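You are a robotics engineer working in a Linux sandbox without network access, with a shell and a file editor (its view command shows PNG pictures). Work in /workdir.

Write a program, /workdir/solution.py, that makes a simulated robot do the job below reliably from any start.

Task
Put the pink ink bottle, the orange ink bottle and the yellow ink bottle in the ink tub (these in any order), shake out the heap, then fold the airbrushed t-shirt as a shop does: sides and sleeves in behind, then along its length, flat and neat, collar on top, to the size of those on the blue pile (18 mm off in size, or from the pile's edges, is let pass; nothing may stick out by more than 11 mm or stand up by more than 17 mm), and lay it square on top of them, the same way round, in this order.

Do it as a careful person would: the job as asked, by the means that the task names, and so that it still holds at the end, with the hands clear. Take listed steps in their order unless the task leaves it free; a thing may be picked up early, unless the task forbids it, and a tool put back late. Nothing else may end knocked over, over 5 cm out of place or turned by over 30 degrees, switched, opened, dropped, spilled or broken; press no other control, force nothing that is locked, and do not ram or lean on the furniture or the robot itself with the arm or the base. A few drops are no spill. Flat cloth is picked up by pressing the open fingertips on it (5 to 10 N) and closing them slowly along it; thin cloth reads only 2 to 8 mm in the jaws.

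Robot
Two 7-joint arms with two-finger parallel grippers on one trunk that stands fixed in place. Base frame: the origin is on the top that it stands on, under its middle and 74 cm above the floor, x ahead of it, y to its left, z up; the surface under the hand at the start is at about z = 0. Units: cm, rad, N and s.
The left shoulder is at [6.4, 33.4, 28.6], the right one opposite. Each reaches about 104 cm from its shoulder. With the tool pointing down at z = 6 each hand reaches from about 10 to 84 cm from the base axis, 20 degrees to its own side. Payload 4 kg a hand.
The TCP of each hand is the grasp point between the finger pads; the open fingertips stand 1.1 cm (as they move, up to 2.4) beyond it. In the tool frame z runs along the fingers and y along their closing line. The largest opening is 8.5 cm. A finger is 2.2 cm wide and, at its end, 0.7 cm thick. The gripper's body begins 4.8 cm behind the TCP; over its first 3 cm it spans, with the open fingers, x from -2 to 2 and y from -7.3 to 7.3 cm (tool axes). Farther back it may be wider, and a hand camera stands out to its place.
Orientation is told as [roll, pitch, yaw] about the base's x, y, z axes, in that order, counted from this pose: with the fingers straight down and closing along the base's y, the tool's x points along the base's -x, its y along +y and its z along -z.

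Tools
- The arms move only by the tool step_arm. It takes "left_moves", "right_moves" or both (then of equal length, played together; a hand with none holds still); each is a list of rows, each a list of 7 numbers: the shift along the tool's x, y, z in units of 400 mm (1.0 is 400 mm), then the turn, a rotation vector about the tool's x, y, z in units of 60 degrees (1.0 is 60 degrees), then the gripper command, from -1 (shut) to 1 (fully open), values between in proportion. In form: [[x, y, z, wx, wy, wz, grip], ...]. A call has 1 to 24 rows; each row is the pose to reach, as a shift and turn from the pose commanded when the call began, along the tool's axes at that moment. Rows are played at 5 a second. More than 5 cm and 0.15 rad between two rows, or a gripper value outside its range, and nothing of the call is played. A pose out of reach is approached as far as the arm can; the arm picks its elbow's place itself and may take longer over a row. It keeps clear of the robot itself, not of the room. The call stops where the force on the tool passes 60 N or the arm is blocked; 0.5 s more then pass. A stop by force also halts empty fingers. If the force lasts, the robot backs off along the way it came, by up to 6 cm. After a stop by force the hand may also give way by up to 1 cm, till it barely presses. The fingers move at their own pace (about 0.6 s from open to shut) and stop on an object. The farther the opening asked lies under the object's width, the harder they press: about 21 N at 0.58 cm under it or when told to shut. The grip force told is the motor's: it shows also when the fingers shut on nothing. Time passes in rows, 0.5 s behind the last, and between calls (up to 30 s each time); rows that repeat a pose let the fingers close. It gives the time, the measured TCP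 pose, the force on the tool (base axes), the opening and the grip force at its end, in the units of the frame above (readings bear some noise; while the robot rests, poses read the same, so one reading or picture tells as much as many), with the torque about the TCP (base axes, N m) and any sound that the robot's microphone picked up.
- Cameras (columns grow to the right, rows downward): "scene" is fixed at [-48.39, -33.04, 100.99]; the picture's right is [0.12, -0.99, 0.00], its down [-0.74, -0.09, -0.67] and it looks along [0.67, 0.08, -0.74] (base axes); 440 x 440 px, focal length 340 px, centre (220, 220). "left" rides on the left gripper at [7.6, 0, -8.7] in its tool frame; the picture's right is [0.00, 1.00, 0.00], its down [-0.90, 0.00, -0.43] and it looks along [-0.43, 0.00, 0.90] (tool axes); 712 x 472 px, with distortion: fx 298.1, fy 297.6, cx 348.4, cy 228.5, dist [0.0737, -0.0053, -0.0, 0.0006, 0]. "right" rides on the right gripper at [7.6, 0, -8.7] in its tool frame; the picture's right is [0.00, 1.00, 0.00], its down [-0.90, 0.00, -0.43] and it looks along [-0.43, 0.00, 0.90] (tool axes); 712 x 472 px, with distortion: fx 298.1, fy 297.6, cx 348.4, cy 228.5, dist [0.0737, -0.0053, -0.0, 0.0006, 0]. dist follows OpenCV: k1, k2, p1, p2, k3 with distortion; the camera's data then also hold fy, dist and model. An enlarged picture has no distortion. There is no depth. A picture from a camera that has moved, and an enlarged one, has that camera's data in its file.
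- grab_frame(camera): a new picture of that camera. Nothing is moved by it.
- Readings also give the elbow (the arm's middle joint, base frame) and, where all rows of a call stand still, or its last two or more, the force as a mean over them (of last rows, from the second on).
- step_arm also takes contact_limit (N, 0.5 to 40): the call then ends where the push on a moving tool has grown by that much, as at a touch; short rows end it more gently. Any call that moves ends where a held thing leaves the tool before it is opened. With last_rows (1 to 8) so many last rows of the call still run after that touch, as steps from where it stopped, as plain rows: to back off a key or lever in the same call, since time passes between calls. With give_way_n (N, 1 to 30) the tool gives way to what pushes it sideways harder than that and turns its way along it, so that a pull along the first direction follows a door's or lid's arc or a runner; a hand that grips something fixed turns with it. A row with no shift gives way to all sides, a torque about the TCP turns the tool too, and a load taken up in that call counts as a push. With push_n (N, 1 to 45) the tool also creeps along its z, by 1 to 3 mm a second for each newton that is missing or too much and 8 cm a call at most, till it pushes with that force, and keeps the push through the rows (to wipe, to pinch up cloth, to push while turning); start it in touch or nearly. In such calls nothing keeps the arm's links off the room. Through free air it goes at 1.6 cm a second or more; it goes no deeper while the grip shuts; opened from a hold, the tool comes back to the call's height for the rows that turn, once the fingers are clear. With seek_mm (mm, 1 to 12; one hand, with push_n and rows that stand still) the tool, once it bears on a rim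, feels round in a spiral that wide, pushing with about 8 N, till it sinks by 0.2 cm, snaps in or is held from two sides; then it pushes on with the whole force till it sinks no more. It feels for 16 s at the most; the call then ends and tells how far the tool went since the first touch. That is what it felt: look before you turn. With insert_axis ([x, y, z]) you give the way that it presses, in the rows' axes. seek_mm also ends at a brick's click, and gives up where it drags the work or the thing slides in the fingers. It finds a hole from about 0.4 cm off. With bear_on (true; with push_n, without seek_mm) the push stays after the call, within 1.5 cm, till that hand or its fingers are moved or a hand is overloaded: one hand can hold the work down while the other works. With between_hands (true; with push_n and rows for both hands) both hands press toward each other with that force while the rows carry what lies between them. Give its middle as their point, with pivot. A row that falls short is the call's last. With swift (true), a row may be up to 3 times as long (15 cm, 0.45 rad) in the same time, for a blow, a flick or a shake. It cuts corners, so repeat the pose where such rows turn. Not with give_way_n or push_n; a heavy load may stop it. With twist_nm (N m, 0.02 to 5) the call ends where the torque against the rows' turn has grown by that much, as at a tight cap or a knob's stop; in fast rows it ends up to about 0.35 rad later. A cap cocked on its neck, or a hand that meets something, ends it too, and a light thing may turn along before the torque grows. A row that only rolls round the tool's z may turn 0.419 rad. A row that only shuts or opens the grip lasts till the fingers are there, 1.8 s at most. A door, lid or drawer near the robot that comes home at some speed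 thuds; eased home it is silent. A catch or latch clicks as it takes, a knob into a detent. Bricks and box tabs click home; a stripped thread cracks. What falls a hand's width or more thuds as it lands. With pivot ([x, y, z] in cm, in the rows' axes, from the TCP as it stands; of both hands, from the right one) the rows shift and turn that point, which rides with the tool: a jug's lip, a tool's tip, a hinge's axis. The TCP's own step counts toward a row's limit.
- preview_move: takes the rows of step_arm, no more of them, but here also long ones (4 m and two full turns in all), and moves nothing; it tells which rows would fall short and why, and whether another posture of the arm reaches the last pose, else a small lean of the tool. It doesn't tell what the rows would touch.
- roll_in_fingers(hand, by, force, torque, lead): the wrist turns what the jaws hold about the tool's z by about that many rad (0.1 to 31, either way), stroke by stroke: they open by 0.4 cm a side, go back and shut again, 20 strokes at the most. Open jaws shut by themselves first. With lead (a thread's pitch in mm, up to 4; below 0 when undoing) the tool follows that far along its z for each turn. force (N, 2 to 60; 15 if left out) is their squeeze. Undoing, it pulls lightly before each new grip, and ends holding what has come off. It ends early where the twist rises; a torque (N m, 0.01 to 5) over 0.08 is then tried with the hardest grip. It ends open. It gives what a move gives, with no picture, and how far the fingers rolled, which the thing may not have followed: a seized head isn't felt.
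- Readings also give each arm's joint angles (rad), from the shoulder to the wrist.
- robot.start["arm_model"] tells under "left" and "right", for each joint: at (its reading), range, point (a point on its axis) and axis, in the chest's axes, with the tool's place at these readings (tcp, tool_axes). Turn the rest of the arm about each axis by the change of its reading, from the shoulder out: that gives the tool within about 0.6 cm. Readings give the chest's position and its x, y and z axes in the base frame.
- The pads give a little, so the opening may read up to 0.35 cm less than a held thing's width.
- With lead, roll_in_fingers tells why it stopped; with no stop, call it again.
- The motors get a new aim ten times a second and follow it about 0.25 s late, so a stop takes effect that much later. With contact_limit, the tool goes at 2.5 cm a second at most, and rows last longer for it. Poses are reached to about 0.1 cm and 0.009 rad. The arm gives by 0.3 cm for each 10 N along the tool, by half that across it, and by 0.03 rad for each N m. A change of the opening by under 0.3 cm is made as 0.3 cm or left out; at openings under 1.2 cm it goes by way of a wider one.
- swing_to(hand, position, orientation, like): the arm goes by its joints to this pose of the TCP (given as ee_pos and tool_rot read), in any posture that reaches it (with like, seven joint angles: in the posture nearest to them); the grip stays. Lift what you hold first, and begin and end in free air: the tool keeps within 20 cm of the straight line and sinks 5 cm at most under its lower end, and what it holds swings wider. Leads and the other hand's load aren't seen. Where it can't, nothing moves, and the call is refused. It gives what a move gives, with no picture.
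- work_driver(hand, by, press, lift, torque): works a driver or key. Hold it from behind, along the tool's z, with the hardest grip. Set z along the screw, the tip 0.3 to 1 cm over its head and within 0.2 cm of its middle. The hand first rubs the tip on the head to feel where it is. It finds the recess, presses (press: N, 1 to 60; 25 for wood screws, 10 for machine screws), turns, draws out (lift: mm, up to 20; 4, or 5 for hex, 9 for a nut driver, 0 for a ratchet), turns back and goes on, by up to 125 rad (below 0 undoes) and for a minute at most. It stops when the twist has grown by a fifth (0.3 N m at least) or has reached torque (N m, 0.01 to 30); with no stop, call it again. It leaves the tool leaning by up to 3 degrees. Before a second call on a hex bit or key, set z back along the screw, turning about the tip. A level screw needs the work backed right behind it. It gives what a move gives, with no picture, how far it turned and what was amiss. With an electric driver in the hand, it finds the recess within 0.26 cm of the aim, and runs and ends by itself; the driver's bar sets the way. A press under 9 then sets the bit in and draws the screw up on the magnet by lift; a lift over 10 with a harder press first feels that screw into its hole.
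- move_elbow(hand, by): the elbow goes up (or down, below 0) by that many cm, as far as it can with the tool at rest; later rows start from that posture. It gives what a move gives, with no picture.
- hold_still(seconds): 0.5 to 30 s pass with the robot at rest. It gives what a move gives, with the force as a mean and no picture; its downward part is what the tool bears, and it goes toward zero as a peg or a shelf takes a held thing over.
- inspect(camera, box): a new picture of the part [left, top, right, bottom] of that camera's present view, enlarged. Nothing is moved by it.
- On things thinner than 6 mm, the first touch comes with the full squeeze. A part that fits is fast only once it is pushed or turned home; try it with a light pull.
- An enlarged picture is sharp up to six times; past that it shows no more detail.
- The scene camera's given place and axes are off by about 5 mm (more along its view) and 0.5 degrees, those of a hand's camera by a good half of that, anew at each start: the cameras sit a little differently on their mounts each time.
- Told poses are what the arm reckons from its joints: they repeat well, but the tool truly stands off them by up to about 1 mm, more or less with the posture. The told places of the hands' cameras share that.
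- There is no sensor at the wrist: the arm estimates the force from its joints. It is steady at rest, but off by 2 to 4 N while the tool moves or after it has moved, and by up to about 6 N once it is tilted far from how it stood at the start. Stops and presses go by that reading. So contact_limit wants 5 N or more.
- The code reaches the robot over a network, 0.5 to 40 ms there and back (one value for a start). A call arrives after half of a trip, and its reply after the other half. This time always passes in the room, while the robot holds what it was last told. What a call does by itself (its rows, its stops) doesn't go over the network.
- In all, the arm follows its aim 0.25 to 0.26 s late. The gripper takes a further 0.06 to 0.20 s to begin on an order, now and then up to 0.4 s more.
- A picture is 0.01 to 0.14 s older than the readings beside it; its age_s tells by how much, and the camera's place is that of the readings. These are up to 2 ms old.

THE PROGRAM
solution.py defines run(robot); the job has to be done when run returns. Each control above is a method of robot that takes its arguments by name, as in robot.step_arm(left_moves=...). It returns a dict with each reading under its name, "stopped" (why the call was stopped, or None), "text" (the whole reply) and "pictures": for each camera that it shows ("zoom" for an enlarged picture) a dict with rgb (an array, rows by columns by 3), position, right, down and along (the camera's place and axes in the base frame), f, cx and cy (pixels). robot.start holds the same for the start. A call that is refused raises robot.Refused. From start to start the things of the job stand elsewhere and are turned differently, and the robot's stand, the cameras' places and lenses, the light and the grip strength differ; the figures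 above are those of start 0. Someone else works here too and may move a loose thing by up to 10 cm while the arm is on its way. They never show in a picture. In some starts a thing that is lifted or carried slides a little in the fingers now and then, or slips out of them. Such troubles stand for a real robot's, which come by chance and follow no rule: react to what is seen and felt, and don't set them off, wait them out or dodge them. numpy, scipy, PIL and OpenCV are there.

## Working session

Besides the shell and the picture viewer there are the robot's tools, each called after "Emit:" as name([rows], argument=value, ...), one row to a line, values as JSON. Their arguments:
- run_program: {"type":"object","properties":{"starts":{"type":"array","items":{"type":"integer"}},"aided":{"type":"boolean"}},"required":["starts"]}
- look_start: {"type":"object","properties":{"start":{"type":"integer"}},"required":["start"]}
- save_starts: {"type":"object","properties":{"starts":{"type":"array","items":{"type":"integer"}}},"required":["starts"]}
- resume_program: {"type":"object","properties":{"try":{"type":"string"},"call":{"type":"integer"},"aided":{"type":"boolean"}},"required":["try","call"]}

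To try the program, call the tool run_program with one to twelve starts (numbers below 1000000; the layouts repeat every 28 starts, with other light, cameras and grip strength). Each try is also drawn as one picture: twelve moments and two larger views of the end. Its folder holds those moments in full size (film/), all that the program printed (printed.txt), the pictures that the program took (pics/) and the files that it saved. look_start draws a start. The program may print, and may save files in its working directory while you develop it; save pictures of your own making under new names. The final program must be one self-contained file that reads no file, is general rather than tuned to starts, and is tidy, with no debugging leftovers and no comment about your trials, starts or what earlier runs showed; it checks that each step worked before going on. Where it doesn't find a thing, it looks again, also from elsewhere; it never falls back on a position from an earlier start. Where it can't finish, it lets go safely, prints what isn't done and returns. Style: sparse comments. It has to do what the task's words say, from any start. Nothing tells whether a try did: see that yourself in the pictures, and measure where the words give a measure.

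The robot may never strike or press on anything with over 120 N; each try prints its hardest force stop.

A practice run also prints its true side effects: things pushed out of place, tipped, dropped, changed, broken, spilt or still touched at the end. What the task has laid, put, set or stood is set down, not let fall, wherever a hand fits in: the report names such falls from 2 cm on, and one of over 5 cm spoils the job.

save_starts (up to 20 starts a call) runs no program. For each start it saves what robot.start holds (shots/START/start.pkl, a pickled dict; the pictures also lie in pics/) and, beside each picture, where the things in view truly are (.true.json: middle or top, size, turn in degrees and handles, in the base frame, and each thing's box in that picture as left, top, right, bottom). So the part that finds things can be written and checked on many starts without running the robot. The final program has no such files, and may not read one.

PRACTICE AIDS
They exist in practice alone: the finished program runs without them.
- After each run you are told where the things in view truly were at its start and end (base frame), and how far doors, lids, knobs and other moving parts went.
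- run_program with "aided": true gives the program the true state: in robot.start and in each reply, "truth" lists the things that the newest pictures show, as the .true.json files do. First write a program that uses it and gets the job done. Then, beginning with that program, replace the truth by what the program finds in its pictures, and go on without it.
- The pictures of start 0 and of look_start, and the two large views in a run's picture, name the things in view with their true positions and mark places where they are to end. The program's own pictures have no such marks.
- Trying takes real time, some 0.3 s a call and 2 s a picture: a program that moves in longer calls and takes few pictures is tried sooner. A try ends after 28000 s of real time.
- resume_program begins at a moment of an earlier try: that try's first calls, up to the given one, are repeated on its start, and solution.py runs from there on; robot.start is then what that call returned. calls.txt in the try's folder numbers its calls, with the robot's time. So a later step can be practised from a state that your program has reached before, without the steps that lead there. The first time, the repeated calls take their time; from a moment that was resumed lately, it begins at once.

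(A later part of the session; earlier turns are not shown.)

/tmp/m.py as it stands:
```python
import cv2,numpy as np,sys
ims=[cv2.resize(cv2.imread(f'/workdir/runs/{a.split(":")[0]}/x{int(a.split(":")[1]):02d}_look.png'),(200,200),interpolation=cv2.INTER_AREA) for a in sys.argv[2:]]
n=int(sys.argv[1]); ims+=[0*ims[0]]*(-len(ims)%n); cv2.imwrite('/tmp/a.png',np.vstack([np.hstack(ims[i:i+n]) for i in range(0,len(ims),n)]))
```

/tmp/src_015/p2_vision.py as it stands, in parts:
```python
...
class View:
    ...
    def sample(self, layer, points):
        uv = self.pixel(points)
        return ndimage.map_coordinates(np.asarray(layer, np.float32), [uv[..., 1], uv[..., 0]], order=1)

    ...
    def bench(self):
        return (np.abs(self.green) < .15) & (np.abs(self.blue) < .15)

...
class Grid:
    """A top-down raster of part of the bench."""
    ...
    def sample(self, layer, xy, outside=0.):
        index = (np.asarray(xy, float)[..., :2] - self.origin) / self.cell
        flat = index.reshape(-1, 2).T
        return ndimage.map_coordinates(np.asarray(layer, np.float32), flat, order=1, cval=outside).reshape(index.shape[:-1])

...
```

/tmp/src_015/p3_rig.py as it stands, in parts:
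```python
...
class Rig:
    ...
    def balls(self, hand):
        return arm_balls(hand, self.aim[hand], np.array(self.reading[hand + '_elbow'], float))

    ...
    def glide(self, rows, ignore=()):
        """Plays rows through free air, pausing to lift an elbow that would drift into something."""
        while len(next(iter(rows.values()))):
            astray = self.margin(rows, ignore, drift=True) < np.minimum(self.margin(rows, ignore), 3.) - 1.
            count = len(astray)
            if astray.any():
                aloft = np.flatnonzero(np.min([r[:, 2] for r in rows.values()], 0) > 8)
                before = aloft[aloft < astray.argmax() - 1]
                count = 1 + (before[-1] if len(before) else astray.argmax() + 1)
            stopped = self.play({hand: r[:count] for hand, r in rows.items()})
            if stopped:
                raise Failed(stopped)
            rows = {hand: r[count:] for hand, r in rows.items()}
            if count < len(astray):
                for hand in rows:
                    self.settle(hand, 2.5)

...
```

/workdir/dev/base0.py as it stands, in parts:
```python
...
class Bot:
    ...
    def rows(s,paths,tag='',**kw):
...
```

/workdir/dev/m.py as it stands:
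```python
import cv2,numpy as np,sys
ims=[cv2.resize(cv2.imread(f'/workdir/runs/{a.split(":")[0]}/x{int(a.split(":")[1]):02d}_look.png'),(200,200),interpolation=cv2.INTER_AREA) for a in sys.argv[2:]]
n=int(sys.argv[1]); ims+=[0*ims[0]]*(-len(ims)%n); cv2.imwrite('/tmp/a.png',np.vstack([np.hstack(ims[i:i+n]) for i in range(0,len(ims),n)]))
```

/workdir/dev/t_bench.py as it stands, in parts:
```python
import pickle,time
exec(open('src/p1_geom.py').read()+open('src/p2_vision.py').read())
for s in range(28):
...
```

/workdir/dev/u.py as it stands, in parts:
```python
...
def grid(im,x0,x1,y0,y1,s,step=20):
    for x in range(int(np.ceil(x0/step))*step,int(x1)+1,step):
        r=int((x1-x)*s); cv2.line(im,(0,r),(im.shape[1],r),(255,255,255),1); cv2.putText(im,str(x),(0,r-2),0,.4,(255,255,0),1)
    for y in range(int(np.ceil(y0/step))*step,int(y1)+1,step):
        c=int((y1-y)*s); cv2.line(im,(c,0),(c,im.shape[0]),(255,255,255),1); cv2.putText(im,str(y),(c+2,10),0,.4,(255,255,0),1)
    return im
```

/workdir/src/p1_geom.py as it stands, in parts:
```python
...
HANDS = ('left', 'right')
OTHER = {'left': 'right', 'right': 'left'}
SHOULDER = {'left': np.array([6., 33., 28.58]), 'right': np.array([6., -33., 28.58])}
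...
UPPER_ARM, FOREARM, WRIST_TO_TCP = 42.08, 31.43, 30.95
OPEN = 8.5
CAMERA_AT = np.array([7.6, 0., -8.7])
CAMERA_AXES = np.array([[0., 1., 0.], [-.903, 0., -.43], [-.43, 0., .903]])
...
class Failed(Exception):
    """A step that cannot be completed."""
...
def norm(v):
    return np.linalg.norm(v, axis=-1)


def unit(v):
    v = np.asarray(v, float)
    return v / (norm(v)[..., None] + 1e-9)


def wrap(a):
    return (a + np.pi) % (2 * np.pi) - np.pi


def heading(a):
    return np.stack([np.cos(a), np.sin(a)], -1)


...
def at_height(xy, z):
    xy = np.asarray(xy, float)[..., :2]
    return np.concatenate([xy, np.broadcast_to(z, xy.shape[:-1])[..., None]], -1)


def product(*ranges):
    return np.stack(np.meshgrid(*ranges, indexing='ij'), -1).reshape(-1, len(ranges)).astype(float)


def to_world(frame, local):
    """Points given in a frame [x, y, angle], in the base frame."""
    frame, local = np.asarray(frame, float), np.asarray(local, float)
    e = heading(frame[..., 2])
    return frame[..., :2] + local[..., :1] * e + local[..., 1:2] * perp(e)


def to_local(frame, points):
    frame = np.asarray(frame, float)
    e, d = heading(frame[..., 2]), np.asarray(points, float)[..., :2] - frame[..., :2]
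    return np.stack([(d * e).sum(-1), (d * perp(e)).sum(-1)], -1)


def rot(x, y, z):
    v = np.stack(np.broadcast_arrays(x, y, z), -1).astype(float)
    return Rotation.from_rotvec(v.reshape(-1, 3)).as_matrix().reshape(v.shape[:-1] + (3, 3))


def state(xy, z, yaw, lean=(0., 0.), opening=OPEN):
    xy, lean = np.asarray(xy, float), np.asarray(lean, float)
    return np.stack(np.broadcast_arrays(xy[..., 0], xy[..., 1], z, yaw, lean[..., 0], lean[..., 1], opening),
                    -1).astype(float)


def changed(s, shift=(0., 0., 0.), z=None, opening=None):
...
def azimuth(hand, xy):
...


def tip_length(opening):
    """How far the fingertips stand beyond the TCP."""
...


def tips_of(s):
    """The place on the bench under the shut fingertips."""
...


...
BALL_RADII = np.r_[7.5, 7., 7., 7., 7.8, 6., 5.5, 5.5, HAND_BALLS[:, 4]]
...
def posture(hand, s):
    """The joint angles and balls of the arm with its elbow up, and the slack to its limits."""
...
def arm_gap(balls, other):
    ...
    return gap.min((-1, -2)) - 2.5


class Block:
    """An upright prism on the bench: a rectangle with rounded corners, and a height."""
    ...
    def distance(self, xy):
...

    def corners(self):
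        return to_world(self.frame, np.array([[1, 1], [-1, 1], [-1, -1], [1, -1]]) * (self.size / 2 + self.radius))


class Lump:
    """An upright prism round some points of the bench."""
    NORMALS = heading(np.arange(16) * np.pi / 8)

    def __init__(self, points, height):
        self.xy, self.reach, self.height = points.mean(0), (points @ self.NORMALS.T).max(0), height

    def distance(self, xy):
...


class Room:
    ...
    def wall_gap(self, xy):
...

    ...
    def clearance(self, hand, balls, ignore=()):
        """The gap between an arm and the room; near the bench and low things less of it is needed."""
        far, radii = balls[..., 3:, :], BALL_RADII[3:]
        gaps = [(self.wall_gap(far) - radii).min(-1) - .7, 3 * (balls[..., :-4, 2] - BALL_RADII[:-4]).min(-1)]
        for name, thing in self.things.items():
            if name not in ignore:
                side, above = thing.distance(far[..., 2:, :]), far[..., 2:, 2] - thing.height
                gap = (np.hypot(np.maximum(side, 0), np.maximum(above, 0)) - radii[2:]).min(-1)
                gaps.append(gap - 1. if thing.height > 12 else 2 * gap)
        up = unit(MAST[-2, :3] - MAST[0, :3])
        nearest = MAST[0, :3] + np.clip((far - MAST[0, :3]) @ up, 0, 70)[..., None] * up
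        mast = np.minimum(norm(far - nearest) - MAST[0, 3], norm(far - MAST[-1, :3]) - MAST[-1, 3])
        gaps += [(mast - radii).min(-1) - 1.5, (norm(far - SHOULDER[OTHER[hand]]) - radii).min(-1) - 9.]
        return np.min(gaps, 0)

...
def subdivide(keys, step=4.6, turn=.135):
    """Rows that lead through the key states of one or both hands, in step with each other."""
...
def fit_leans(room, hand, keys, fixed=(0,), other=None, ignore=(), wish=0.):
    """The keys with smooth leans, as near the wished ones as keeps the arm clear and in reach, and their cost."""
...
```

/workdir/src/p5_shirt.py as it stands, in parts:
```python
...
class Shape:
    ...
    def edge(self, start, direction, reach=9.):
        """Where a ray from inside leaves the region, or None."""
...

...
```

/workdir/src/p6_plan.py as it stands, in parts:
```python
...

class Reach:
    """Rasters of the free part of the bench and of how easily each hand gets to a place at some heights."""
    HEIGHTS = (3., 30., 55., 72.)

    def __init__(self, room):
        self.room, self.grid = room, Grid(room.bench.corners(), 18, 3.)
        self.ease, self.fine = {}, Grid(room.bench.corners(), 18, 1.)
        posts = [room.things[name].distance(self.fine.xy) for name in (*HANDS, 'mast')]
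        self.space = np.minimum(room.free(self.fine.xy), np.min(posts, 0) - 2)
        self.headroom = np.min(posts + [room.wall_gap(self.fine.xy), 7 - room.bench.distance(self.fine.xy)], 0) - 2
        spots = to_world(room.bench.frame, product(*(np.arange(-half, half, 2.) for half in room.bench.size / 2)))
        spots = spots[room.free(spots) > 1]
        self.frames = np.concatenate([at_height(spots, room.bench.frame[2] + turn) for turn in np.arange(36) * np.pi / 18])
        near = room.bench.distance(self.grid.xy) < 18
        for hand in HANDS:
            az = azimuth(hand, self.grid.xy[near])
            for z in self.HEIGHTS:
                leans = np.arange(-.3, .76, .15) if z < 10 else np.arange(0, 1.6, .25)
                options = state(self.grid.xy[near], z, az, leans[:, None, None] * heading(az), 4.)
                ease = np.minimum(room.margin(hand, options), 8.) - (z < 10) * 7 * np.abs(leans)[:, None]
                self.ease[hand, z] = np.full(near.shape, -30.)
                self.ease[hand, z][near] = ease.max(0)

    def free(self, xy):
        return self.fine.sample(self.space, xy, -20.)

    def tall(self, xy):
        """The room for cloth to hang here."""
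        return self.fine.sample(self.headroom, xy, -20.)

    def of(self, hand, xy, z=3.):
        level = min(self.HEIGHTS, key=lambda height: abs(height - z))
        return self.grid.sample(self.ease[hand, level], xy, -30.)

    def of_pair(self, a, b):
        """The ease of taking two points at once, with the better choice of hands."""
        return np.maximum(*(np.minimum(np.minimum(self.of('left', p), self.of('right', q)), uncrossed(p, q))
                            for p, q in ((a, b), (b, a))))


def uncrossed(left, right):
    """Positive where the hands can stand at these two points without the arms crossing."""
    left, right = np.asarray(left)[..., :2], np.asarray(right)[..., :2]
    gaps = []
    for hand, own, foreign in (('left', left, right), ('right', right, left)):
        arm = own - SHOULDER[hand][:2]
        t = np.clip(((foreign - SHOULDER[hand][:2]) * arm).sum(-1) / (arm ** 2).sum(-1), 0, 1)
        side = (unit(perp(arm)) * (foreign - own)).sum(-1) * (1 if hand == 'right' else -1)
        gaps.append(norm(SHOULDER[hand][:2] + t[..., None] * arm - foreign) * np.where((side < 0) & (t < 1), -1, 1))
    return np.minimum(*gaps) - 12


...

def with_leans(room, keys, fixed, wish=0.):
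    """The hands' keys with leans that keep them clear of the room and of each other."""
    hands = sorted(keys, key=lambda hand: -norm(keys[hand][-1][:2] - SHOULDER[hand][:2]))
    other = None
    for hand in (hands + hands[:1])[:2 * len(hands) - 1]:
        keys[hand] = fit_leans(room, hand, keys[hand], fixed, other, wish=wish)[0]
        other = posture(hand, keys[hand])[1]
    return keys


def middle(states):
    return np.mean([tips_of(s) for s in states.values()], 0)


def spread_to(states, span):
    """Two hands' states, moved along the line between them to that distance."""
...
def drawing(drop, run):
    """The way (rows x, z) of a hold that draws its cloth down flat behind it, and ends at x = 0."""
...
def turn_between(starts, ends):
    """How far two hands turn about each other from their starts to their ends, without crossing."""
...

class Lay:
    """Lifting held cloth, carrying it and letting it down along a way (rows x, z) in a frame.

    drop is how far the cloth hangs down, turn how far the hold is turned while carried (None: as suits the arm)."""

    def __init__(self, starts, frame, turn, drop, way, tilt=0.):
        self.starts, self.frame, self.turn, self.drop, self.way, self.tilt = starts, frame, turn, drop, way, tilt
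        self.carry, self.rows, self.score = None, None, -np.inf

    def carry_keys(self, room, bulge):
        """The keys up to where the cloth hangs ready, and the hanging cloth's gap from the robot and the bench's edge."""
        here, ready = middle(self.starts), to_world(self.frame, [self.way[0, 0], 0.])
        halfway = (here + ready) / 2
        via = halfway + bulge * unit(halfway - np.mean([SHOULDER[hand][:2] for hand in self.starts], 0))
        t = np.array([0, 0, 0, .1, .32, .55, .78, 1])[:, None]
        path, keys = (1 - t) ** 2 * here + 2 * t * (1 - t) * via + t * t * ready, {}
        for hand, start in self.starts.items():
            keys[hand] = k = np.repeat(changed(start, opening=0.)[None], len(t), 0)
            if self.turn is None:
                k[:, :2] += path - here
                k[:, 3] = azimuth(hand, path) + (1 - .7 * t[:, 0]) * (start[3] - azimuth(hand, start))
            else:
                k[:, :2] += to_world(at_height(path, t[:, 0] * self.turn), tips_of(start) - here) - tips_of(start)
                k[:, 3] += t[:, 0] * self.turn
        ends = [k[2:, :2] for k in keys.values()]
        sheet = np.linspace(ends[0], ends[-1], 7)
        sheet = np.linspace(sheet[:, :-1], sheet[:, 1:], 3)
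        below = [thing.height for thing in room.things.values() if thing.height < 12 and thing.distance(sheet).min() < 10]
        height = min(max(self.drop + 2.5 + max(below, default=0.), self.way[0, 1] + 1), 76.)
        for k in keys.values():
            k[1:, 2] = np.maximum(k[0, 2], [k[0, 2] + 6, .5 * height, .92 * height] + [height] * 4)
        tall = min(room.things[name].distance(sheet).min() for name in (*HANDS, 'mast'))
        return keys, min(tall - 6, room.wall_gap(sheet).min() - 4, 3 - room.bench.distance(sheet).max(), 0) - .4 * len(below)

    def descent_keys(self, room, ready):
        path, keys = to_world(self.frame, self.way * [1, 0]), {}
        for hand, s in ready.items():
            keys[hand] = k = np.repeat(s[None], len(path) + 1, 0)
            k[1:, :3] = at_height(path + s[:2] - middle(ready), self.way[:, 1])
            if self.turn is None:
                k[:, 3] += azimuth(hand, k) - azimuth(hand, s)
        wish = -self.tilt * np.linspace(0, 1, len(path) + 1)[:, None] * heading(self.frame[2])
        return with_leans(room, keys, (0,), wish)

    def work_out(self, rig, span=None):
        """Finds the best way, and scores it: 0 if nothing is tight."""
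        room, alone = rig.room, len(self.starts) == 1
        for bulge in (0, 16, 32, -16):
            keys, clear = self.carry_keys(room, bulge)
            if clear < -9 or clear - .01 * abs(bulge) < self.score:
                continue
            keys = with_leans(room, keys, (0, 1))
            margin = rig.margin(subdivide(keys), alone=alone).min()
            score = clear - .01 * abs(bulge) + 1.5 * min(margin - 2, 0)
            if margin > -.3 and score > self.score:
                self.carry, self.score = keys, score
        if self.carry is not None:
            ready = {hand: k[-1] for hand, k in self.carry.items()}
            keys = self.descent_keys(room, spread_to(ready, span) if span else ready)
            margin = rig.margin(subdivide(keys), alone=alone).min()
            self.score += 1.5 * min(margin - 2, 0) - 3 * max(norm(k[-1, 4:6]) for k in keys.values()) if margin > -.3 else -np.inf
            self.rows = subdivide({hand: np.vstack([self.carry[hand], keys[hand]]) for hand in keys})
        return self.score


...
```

```bash
cd /workdir; python dev/m.py 6 008_start0:{9,11,13,15,17} 008_start1:9 008_start14:{9,11,13,15,17,19} 008_start13:{9,11,13} 008_start17:{13,15} 008_start24:11 008_start24:13 008_start20:{15,17} 008_start4:7 008_start5:{7,9}
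```

```text
(no output)
```

View /tmp/a.png

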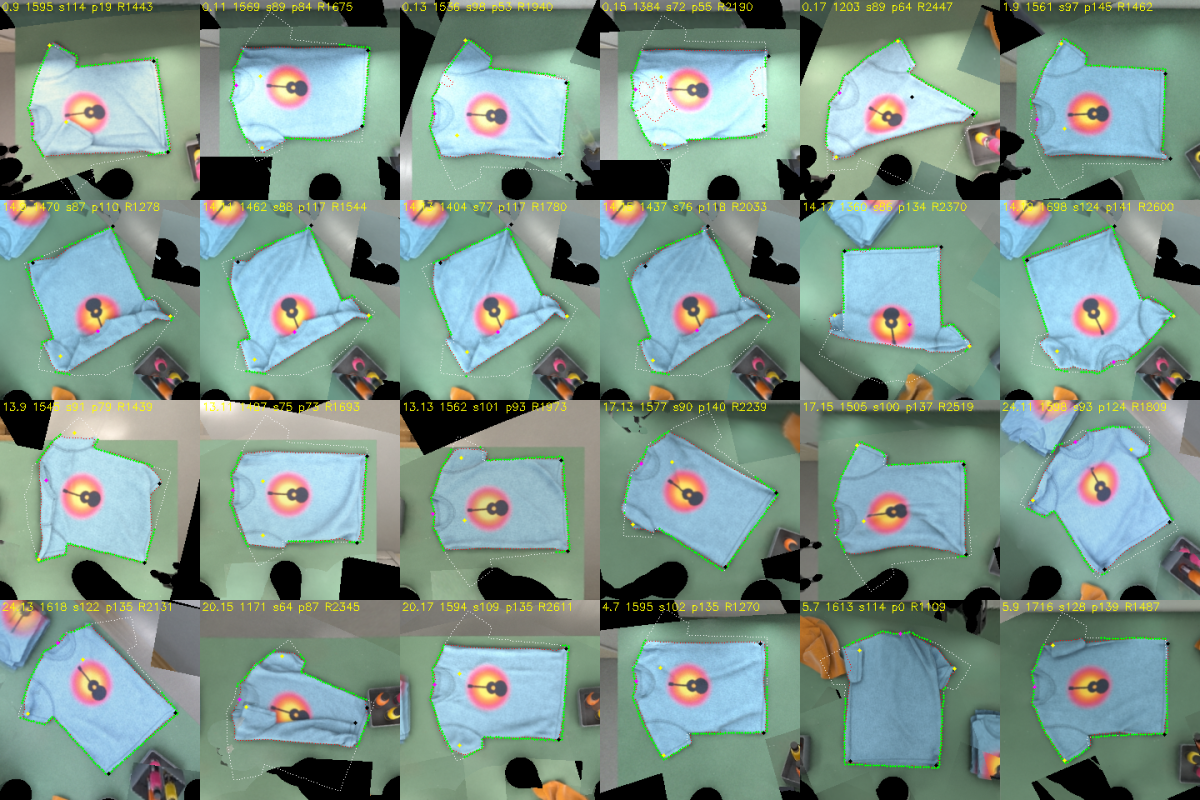

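```bash
cd /workdir; cp -r src /tmp/src_019; python - <<'E'
import re
def sub(f,a,b):
    s=open(f).read(); assert s.count(a)==1,(f,a,s.count(a)); open(f,'w').write(s.replace(a,b))
p='src/p1_geom.py'
sub(p,'''def rot(x, y, z):''','''def shifted(frame, local, turn=0.):
    """The frame whose origin is a point of this frame, turned that much further."""
    return at_height(to_world(frame, local), np.asarray(frame)[..., 2] + turn)


def rot(x, y, z):''')
sub(p,'''        return to_world(self.frame, np.array([[1, 1], [-1, 1], [-1, -1], [1, -1]]) * (self.size / 2 + self.radius))
''','''        return to_world(self.frame, np.array([[1, 1], [-1, 1], [-1, -1], [1, -1]]) * (self.size / 2 + self.radius))

    def rim(self):
        """Points all round it, in its own frame."""
        points = product(*(np.linspace(-half, half, 2 + int(half / 3)) for half in self.size / 2))
        return points[(np.abs(points) > self.size / 2 - .1).any(1)]

    def at(self, frame):
        return Block(frame, self.size, self.height, self.radius)
''')
sub(p,'''        gaps = [(self.wall_gap(far) - radii).min(-1) - .7, 3 * (balls[..., :-4, 2] - BALL_RADII[:-4]).min(-1)]
''','''        elbow = balls[..., 4, :]
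        swivel = .4 * np.maximum(UPRIGHT - norm(elbow[..., :2] - SHOULDER[hand][:2]), 0)
        gaps = [(self.wall_gap(far) - radii).min(-1) - .7, self.wall_gap(elbow) - BALL_RADII[4] - .7 - swivel,
                3 * (balls[..., :-4, 2] - BALL_RADII[:-4]).min(-1)]
''')
sub(p,'''OPEN = 8.5
''','''UPRIGHT = 12.5  # an elbow that stands nearer than this to straight over its shoulder swivels freely
OPEN = 8.5
''')
p='src/p3_rig.py'
sub(p,'''            count = len(astray)
''','''            for hand, r in rows.items():
                elbows = posture(hand, r)[1][3:, 4]
                astray[3:] |= (norm(elbows[:, :2] - SHOULDER[hand][:2]) < UPRIGHT) & (self.room.wall_gap(elbows) < 20)
            count = len(astray)
''')
p='src/p6_plan.py'
s=open(p).read()
a=s.index('class Reach:'); b=s.index('def uncrossed')
s=s[:a]+'''class Reach:
    """Rasters of the free part of the bench, and of how easily each hand gets to a place or pinches there."""
    HEIGHTS, CLOSINGS = (3., 30., 55., 72.), 12

    def __init__(self, room):
        self.room, self.grid = room, Grid(room.bench.corners(), 18, 3.)
        self.ease, self.pinch_ease, self.fine = {}, {}, Grid(room.bench.corners(), 18, 1.)
        posts = [room.things[name].distance(self.fine.xy) for name in (*HANDS, 'mast')]
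        self.space = np.minimum(room.free(self.fine.xy), np.min(posts, 0) - 2)
        self.headroom = np.min(posts + [room.wall_gap(self.fine.xy), 7 - room.bench.distance(self.fine.xy)], 0) - 2
        spots = to_world(room.bench.frame, product(*(np.arange(-half, half, 2.) for half in room.bench.size / 2)))
        self.spots = spots[room.free(spots, ignore=('pile',)) > 1]
        self.frames = np.concatenate([at_height(self.spots, room.bench.frame[2] + turn) for turn in np.arange(36) * np.pi / 18])
        near = room.bench.distance(self.grid.xy) < 18
        for hand in HANDS:
            az = azimuth(hand, self.grid.xy[near])
            for z in self.HEIGHTS:
                leans = np.arange(-.3, .76, .15) if z < 10 else np.arange(0, 1.6, .25)
                options = state(self.grid.xy[near], z, az, leans[:, None, None] * heading(az), 4.)
                ease = np.minimum(room.margin(hand, options, ignore=('pile',)), 8.) - (z < 10) * 7 * np.abs(leans)[:, None]
                self.ease[hand, z] = np.full(near.shape, -30.)
                self.ease[hand, z][near] = ease.max(0)
            self.pinch_ease[hand] = self.rate_pinches(hand)

    def rate_pinches(self, hand):
        near = (self.room.bench.distance(self.grid.xy) < 4) & (self.ease[hand, 3.] > -8)
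        xy, table = self.grid.xy[near], np.full((self.CLOSINGS, *near.shape), -30.)
        az, leans = azimuth(hand, xy), np.array([-.7, -.45, -.22, 0, .22, .45, .7])[:, None]
        for k in range(2 * self.CLOSINGS):
            yaw = az + wrap(k * np.pi / self.CLOSINGS + np.pi / 2 - az)
            lean = leans[..., None] * heading(yaw)
            margin = self.room.margin(hand, state(xy - 2.2 * lean, 2.5, yaw, lean, 4.5), ignore=('pile',))
            score = np.minimum(margin, 6) - 7 * np.abs(leans) - .3 * np.abs(yaw - az)
            table[k % self.CLOSINGS][near] = np.maximum(table[k % self.CLOSINGS][near], score.max(0))
        table = np.max([table, np.roll(table, 1, 0) - 1, np.roll(table, -1, 0) - 1], 0)
        return np.concatenate([table, table[:1]])

    def free(self, xy, give=0.):
        """The room for cloth to lie here; it may overlap other things by the give, but has to keep off the tub."""
        return np.minimum(self.fine.sample(self.space, xy, -20.) + give, 2 * self.room.things['tub'].distance(xy) - 4)

    def tall(self, xy):
        """The room for cloth to hang here."""
        return self.fine.sample(self.headroom, xy, -20.)

    def of(self, hand, xy, z=3.):
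        level = min(self.HEIGHTS, key=lambda height: abs(height - z))
        return self.grid.sample(self.ease[hand, level], xy, -30.)

    def of_pinch(self, hand, xy, closing):
        index = [closing % np.pi * self.CLOSINGS / np.pi, *((xy - self.grid.origin) / self.grid.cell).T]
        return ndimage.map_coordinates(self.pinch_ease[hand], index, order=1, cval=-30.)

    def of_pair(self, frames, points, closing=None, ends=None, hands=HANDS):
        """For each frame, the ease of pinching two of its points, the first with one of these hands, and of taking them on."""
        options = []
        for first in hands:
            ease = []
            for pair, direction in [(points, closing)] + ([] if ends is None else [(ends, None)]):
                spots = dict(zip((first, OTHER[first]), (to_world(frames, point) for point in pair)))
                ease.append(uncrossed(spots['left'], spots['right']) + 3)
                ease += [self.of(hand, xy) if direction is None else self.of_pinch(hand, xy, frames[:, 2] + direction)
                         for hand, xy in spots.items()]
            options.append(np.min(ease, 0))
        return np.max(options, 0)


'''+s[b:]
a=s.index('def with_leans'); b=s.index('def middle')
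s=s[:a]+'''def with_leans(room, keys, fixed, wishes=None):
    """The hands' keys with leans that keep them clear of the room and of each other."""
    hands = sorted(keys, key=lambda hand: -norm(keys[hand][-1][:2] - SHOULDER[hand][:2]))
    other = None
    for hand in (hands + hands[:1])[:2 * len(hands) - 1]:
        keys[hand] = fit_leans(room, hand, keys[hand], fixed, other, wish=wishes[hand] if wishes else 0.)[0]
        other = posture(hand, keys[hand])[1]
    return keys


'''+s[b:]
a=s.index('class Lay:')
s=s[:a]+'''class Lay:
    """Lifting held cloth, carrying it and letting it down along a way (rows x, z) in a frame.

    drop is how far the cloth hangs down, turn how far the hold is turned while carried (None: as suits the arm).
    The fingers end tilted backward by the tilt, and go on by the stroke after letting go."""

    def __init__(self, starts, frame, turn, drop, way, tilt=0., stroke=0.):
        self.starts, self.frame, self.turn, self.drop, self.way = starts, frame, turn, drop, way
        self.tilt, self.stroke = tilt, stroke
        self.carry, self.rows, self.score = None, None, -np.inf

    def carry_keys(self, room, bulge):
        """The keys up to where the cloth hangs ready, and the hanging cloth's gap from the robot and the bench's edge."""
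        here, ready = middle(self.starts), to_world(self.frame, [self.way[0, 0], 0.])
        halfway = (here + ready) / 2
        via = halfway + bulge * unit(halfway - np.mean([SHOULDER[hand][:2] for hand in self.starts], 0))
        t = np.array([0, 0, 0, .1, .32, .55, .78, 1])[:, None]
        path, keys = (1 - t) ** 2 * here + 2 * t * (1 - t) * via + t * t * ready, {}
        for hand, start in self.starts.items():
            keys[hand] = k = np.repeat(changed(start, opening=0.)[None], len(t), 0)
            if self.turn is None:
                k[:, :2] += path - here
                k[:, 3] = azimuth(hand, path) + (1 - .7 * t[:, 0]) * (start[3] - azimuth(hand, start))
            else:
                k[:, :2] += to_world(at_height(path, t[:, 0] * self.turn), tips_of(start) - here) - tips_of(start)
                k[:, 3] += t[:, 0] * self.turn
        ends = [k[2:, :2] for k in keys.values()]
        sheet = np.linspace(ends[0], ends[-1], 7)
        sheet = np.linspace(sheet[:, :-1], sheet[:, 1:], 3)
        below = [thing.height for thing in room.things.values() if thing.height < 12 and thing.distance(sheet).min() < 12]
        height = min(max(self.drop + 2.5 + 1.3 * max(below, default=0.), self.way[0, 1] + 1), 76.)
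        for k in keys.values():
            k[1:, 2] = np.maximum(k[0, 2], [k[0, 2] + 6, .5 * height, .92 * height] + [height] * 4)
        tall = min(room.things[name].distance(sheet).min() for name in (*HANDS, 'mast'))
        return keys, min(tall - 6, room.wall_gap(sheet).min() - 4, 3 - room.bench.distance(sheet).max(), 0) - .4 * len(below)

    def descent_keys(self, room, ready):
        """The keys down to where the hands let go, and one more for the end of the stroke."""
        way = np.vstack([self.way, self.way[-1] + [self.stroke + 1, .3]])
        path, keys = to_world(self.frame, way * [1, 0]), {}
        for hand, s in ready.items():
            keys[hand] = k = np.repeat(s[None], len(path) + 1, 0)
            k[1:, :3] = at_height(path + (tips_of(s) - middle(ready)) - (tips_of(s) - s[:2]), way[:, 1])
            if self.turn is None:
                k[:, 3] += azimuth(hand, k) - azimuth(hand, s)
        wish = -self.tilt * np.minimum(np.linspace(0, 1.15, len(path) + 1), 1)[:, None] * heading(self.frame[2])
        return with_leans(room, keys, (0,), dict.fromkeys(keys, wish))

    def rate_descent(self, rig, keys):
        margin = rig.margin(subdivide(keys), alone=len(keys) == 1).min()
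        askew = max(norm(k[-2, 4:6] + self.tilt * heading(self.frame[2])) for k in keys.values())
        return 1.5 * min(margin - 2, 0) - 3 * askew if margin > -.3 else -np.inf

    def work_out(self, rig, span=None):
        """Finds the best way, and scores it: 0 if nothing is tight."""
        room, best = rig.room, -np.inf
        for bulge in (0, 16, 32, -16):
            keys, clear = self.carry_keys(room, bulge)
            if clear < -9 or clear - .01 * abs(bulge) < best:
                continue
            keys = with_leans(room, keys, (0, 1))
            margin = rig.margin(subdivide(keys), alone=len(keys) == 1).min()
            score = clear - .01 * abs(bulge) + 1.5 * min(margin - 2, 0)
            if margin > -.3 and score > best:
                self.carry, best = keys, score
        if self.carry is not None:
            ready = {hand: k[-1] for hand, k in self.carry.items()}
            keys = self.descent_keys(room, spread_to(ready, span) if span else ready)
            best += self.rate_descent(rig, keys)
            self.rows = subdivide({hand: np.vstack([self.carry[hand], keys[hand]]) for hand in keys})
        return best


def places(reach, footprint, frames=None):
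    """The frames where a footprint (rows x, y, give) fits on the bench, and how well."""
    frames = reach.frames if frames is None else frames
    space = np.full(len(frames), 4.)
    for x, y, give in footprint[np.argsort(-norm(footprint[:, :2]))]:
        space = np.minimum(space, reach.free(to_world(frames, [x, y]), give))
        frames, space = frames[space > -2.5], space[space > -2.5]
    return frames, space + 2 * np.minimum(space - 1, 0)


def distinct(frames, score, count):
    """The indices of the best frames that are not alike."""
    score, found = score.copy(), []
    while len(found) < count and len(score) and score.max() > -40:
        found.append(score.argmax())
        best = frames[found[-1]]
        score[(norm(frames[:, :2] - best[:2]) < 5) & (np.abs(wrap(frames[:, 2] - best[2])) < .2)] = -np.inf
    return found


def plan_lay(rig, reach, holds, drop, footprint, later, span=0., sides=(1,), stroke=0.):
    """Chooses a hold, a place for the cloth and the way there.

    The footprint is given in the lay's frame with the first hand of a hold at +y; side -1 is its mirror image.
    later(frames, side) tells how easy the next step is from there."""
    options = []
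    if not holds:
        raise Failed('the shirt is out of reach')
    for side, (run, cost) in itertools.product(sides, ((drop + 3, 0.), (.76 * drop, 3.5))):
        tracks = product(np.arange(-.6 * drop, stroke + 1, 5.), [-span / 2 - 1, span / 2 + 1], [30.])
        frames, base = places(reach, np.maximum(np.vstack([footprint * [1, side, 1], tracks]), [-run, -99, 0]))
        if not len(frames):
            continue
        ease = later(frames, side)
        base = base + np.minimum(ease, 5) - 5 + np.minimum(ease - 1, 0)
        back = heading(frames[:, 2])
        for hold_score, starts in holds:
            ends = {hand: to_world(frames, [0, sign * side * span / 2]) for hand, sign in zip(starts, (1, -1))}
            ease = np.min([reach.of(hand, xy - share * run * back, z) for hand, xy in ends.items()
                           for share, z in ((0, 3), (.55, .5 * drop), (1, drop + 6))], 0)
            hanging = np.linspace(*[*ends.values(), *ends.values()][:2], 5) - run * back
            ease = np.minimum(ease, reach.tall(hanging).min(0))
            turn = np.zeros(len(frames))
            if len(starts) == 2:
                ease = np.min([ease] + [uncrossed(ends['left'] - s * back, ends['right'] - s * back) for s in (0, run)], 0)
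                turn = turn_between(starts, ends)
                for hand in starts:
                    ease = np.minimum(ease, 10 * (2.7 - np.abs(starts[hand][3] + turn - azimuth(hand, ends[hand]))))
            score = hold_score + base - cost + np.minimum(ease, 5) + 2 * np.minimum(ease - 2, 0) - .7 * np.abs(turn)
            score -= .025 * norm(frames[:, :2] - run * back - middle(starts))
            options += [(score[i], Lay(starts, frames[i], turn[i] if span else None, drop, drawing(drop, run), stroke=stroke))
                        for i in distinct(frames, score, 6)]
    best = None
    for score, lay in sorted(options, key=lambda option: -option[0])[:24]:
        if score < (best.score + 1 if best else -40):
            break
        lay.score = score + lay.work_out(rig, span)
        if lay.score > (best.score if best else -40):
            best = lay
    if best is None:
        raise Failed('no place to lay the shirt')
    return best


def riding(s, frames):
    """The states of a hand that keeps its place on a thing which moves through these frames."""
    turns = frames[:, 2] - frames[0, 2]
    keys = np.repeat(s[..., None, :], len(frames), -2)
    keys[..., :2] = to_world(frames, to_local(frames[0], keys))
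    keys[..., 3] += turns
    keys[..., 4:6] = to_world(at_height(0 * frames[:, :2], turns), keys[..., 4:6])
    return keys


def plan_slide(room, frames, spots, z, ignore=()):
    """The score and the keys of hands that press on these spots of a thing and take it through the frames."""
    def ways(hand, spot):
        xy = to_world(frames[0], spot)
        yaw, lean = product(azimuth(hand, xy) + np.arange(-2.4, 2.5, .3), np.arange(-.6, .61, .15)).T
        leans, tip = lean[:, None] * heading(yaw), tip_length(8.)
        keys = riding(state(xy - tip * leans, z + tip * np.cos(lean) + .9 * np.abs(np.sin(lean)), yaw, leans, 8.), frames)
        margin = room.margin(hand, keys, ignore=ignore).min(1)
        score = np.minimum(margin, 5) - 99 * (margin < 0) - 6 * np.abs(lean) - .3 * np.abs(keys[..., 3] - azimuth(hand, keys)).max(1)
        return [(score[i], keys[i]) for i in np.argsort(-score)[:6]]

    options = []
    for hands in (HANDS, HANDS[::-1]):
        for choice in itertools.product(*map(ways, hands, spots)):
            keys = {hand: k for hand, (_, k) in zip(hands, choice)}
            gap = arm_gap(*(posture(hand, k)[1] for hand, k in keys.items())).min() if len(keys) == 2 else 9.
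            options.append((min(score for score, _ in choice) + min(gap - 3, 0) - 99 * (gap < 0), keys))
    return max(options, key=lambda option: option[0])


def way_between(start, goal, count=7):
    return np.linspace(start, [*goal[:2], start[2] + wrap(goal[2] - start[2])], count)
'''
open(p,'w').write(s)
E
grep -n "at_height(path + " src/p6_plan.py
```

```text
197:            k[1:, :3] = at_height(path + (tips_of(s) - middle(ready)) - (tips_of(s) - s[:2]), way[:, 1])
```

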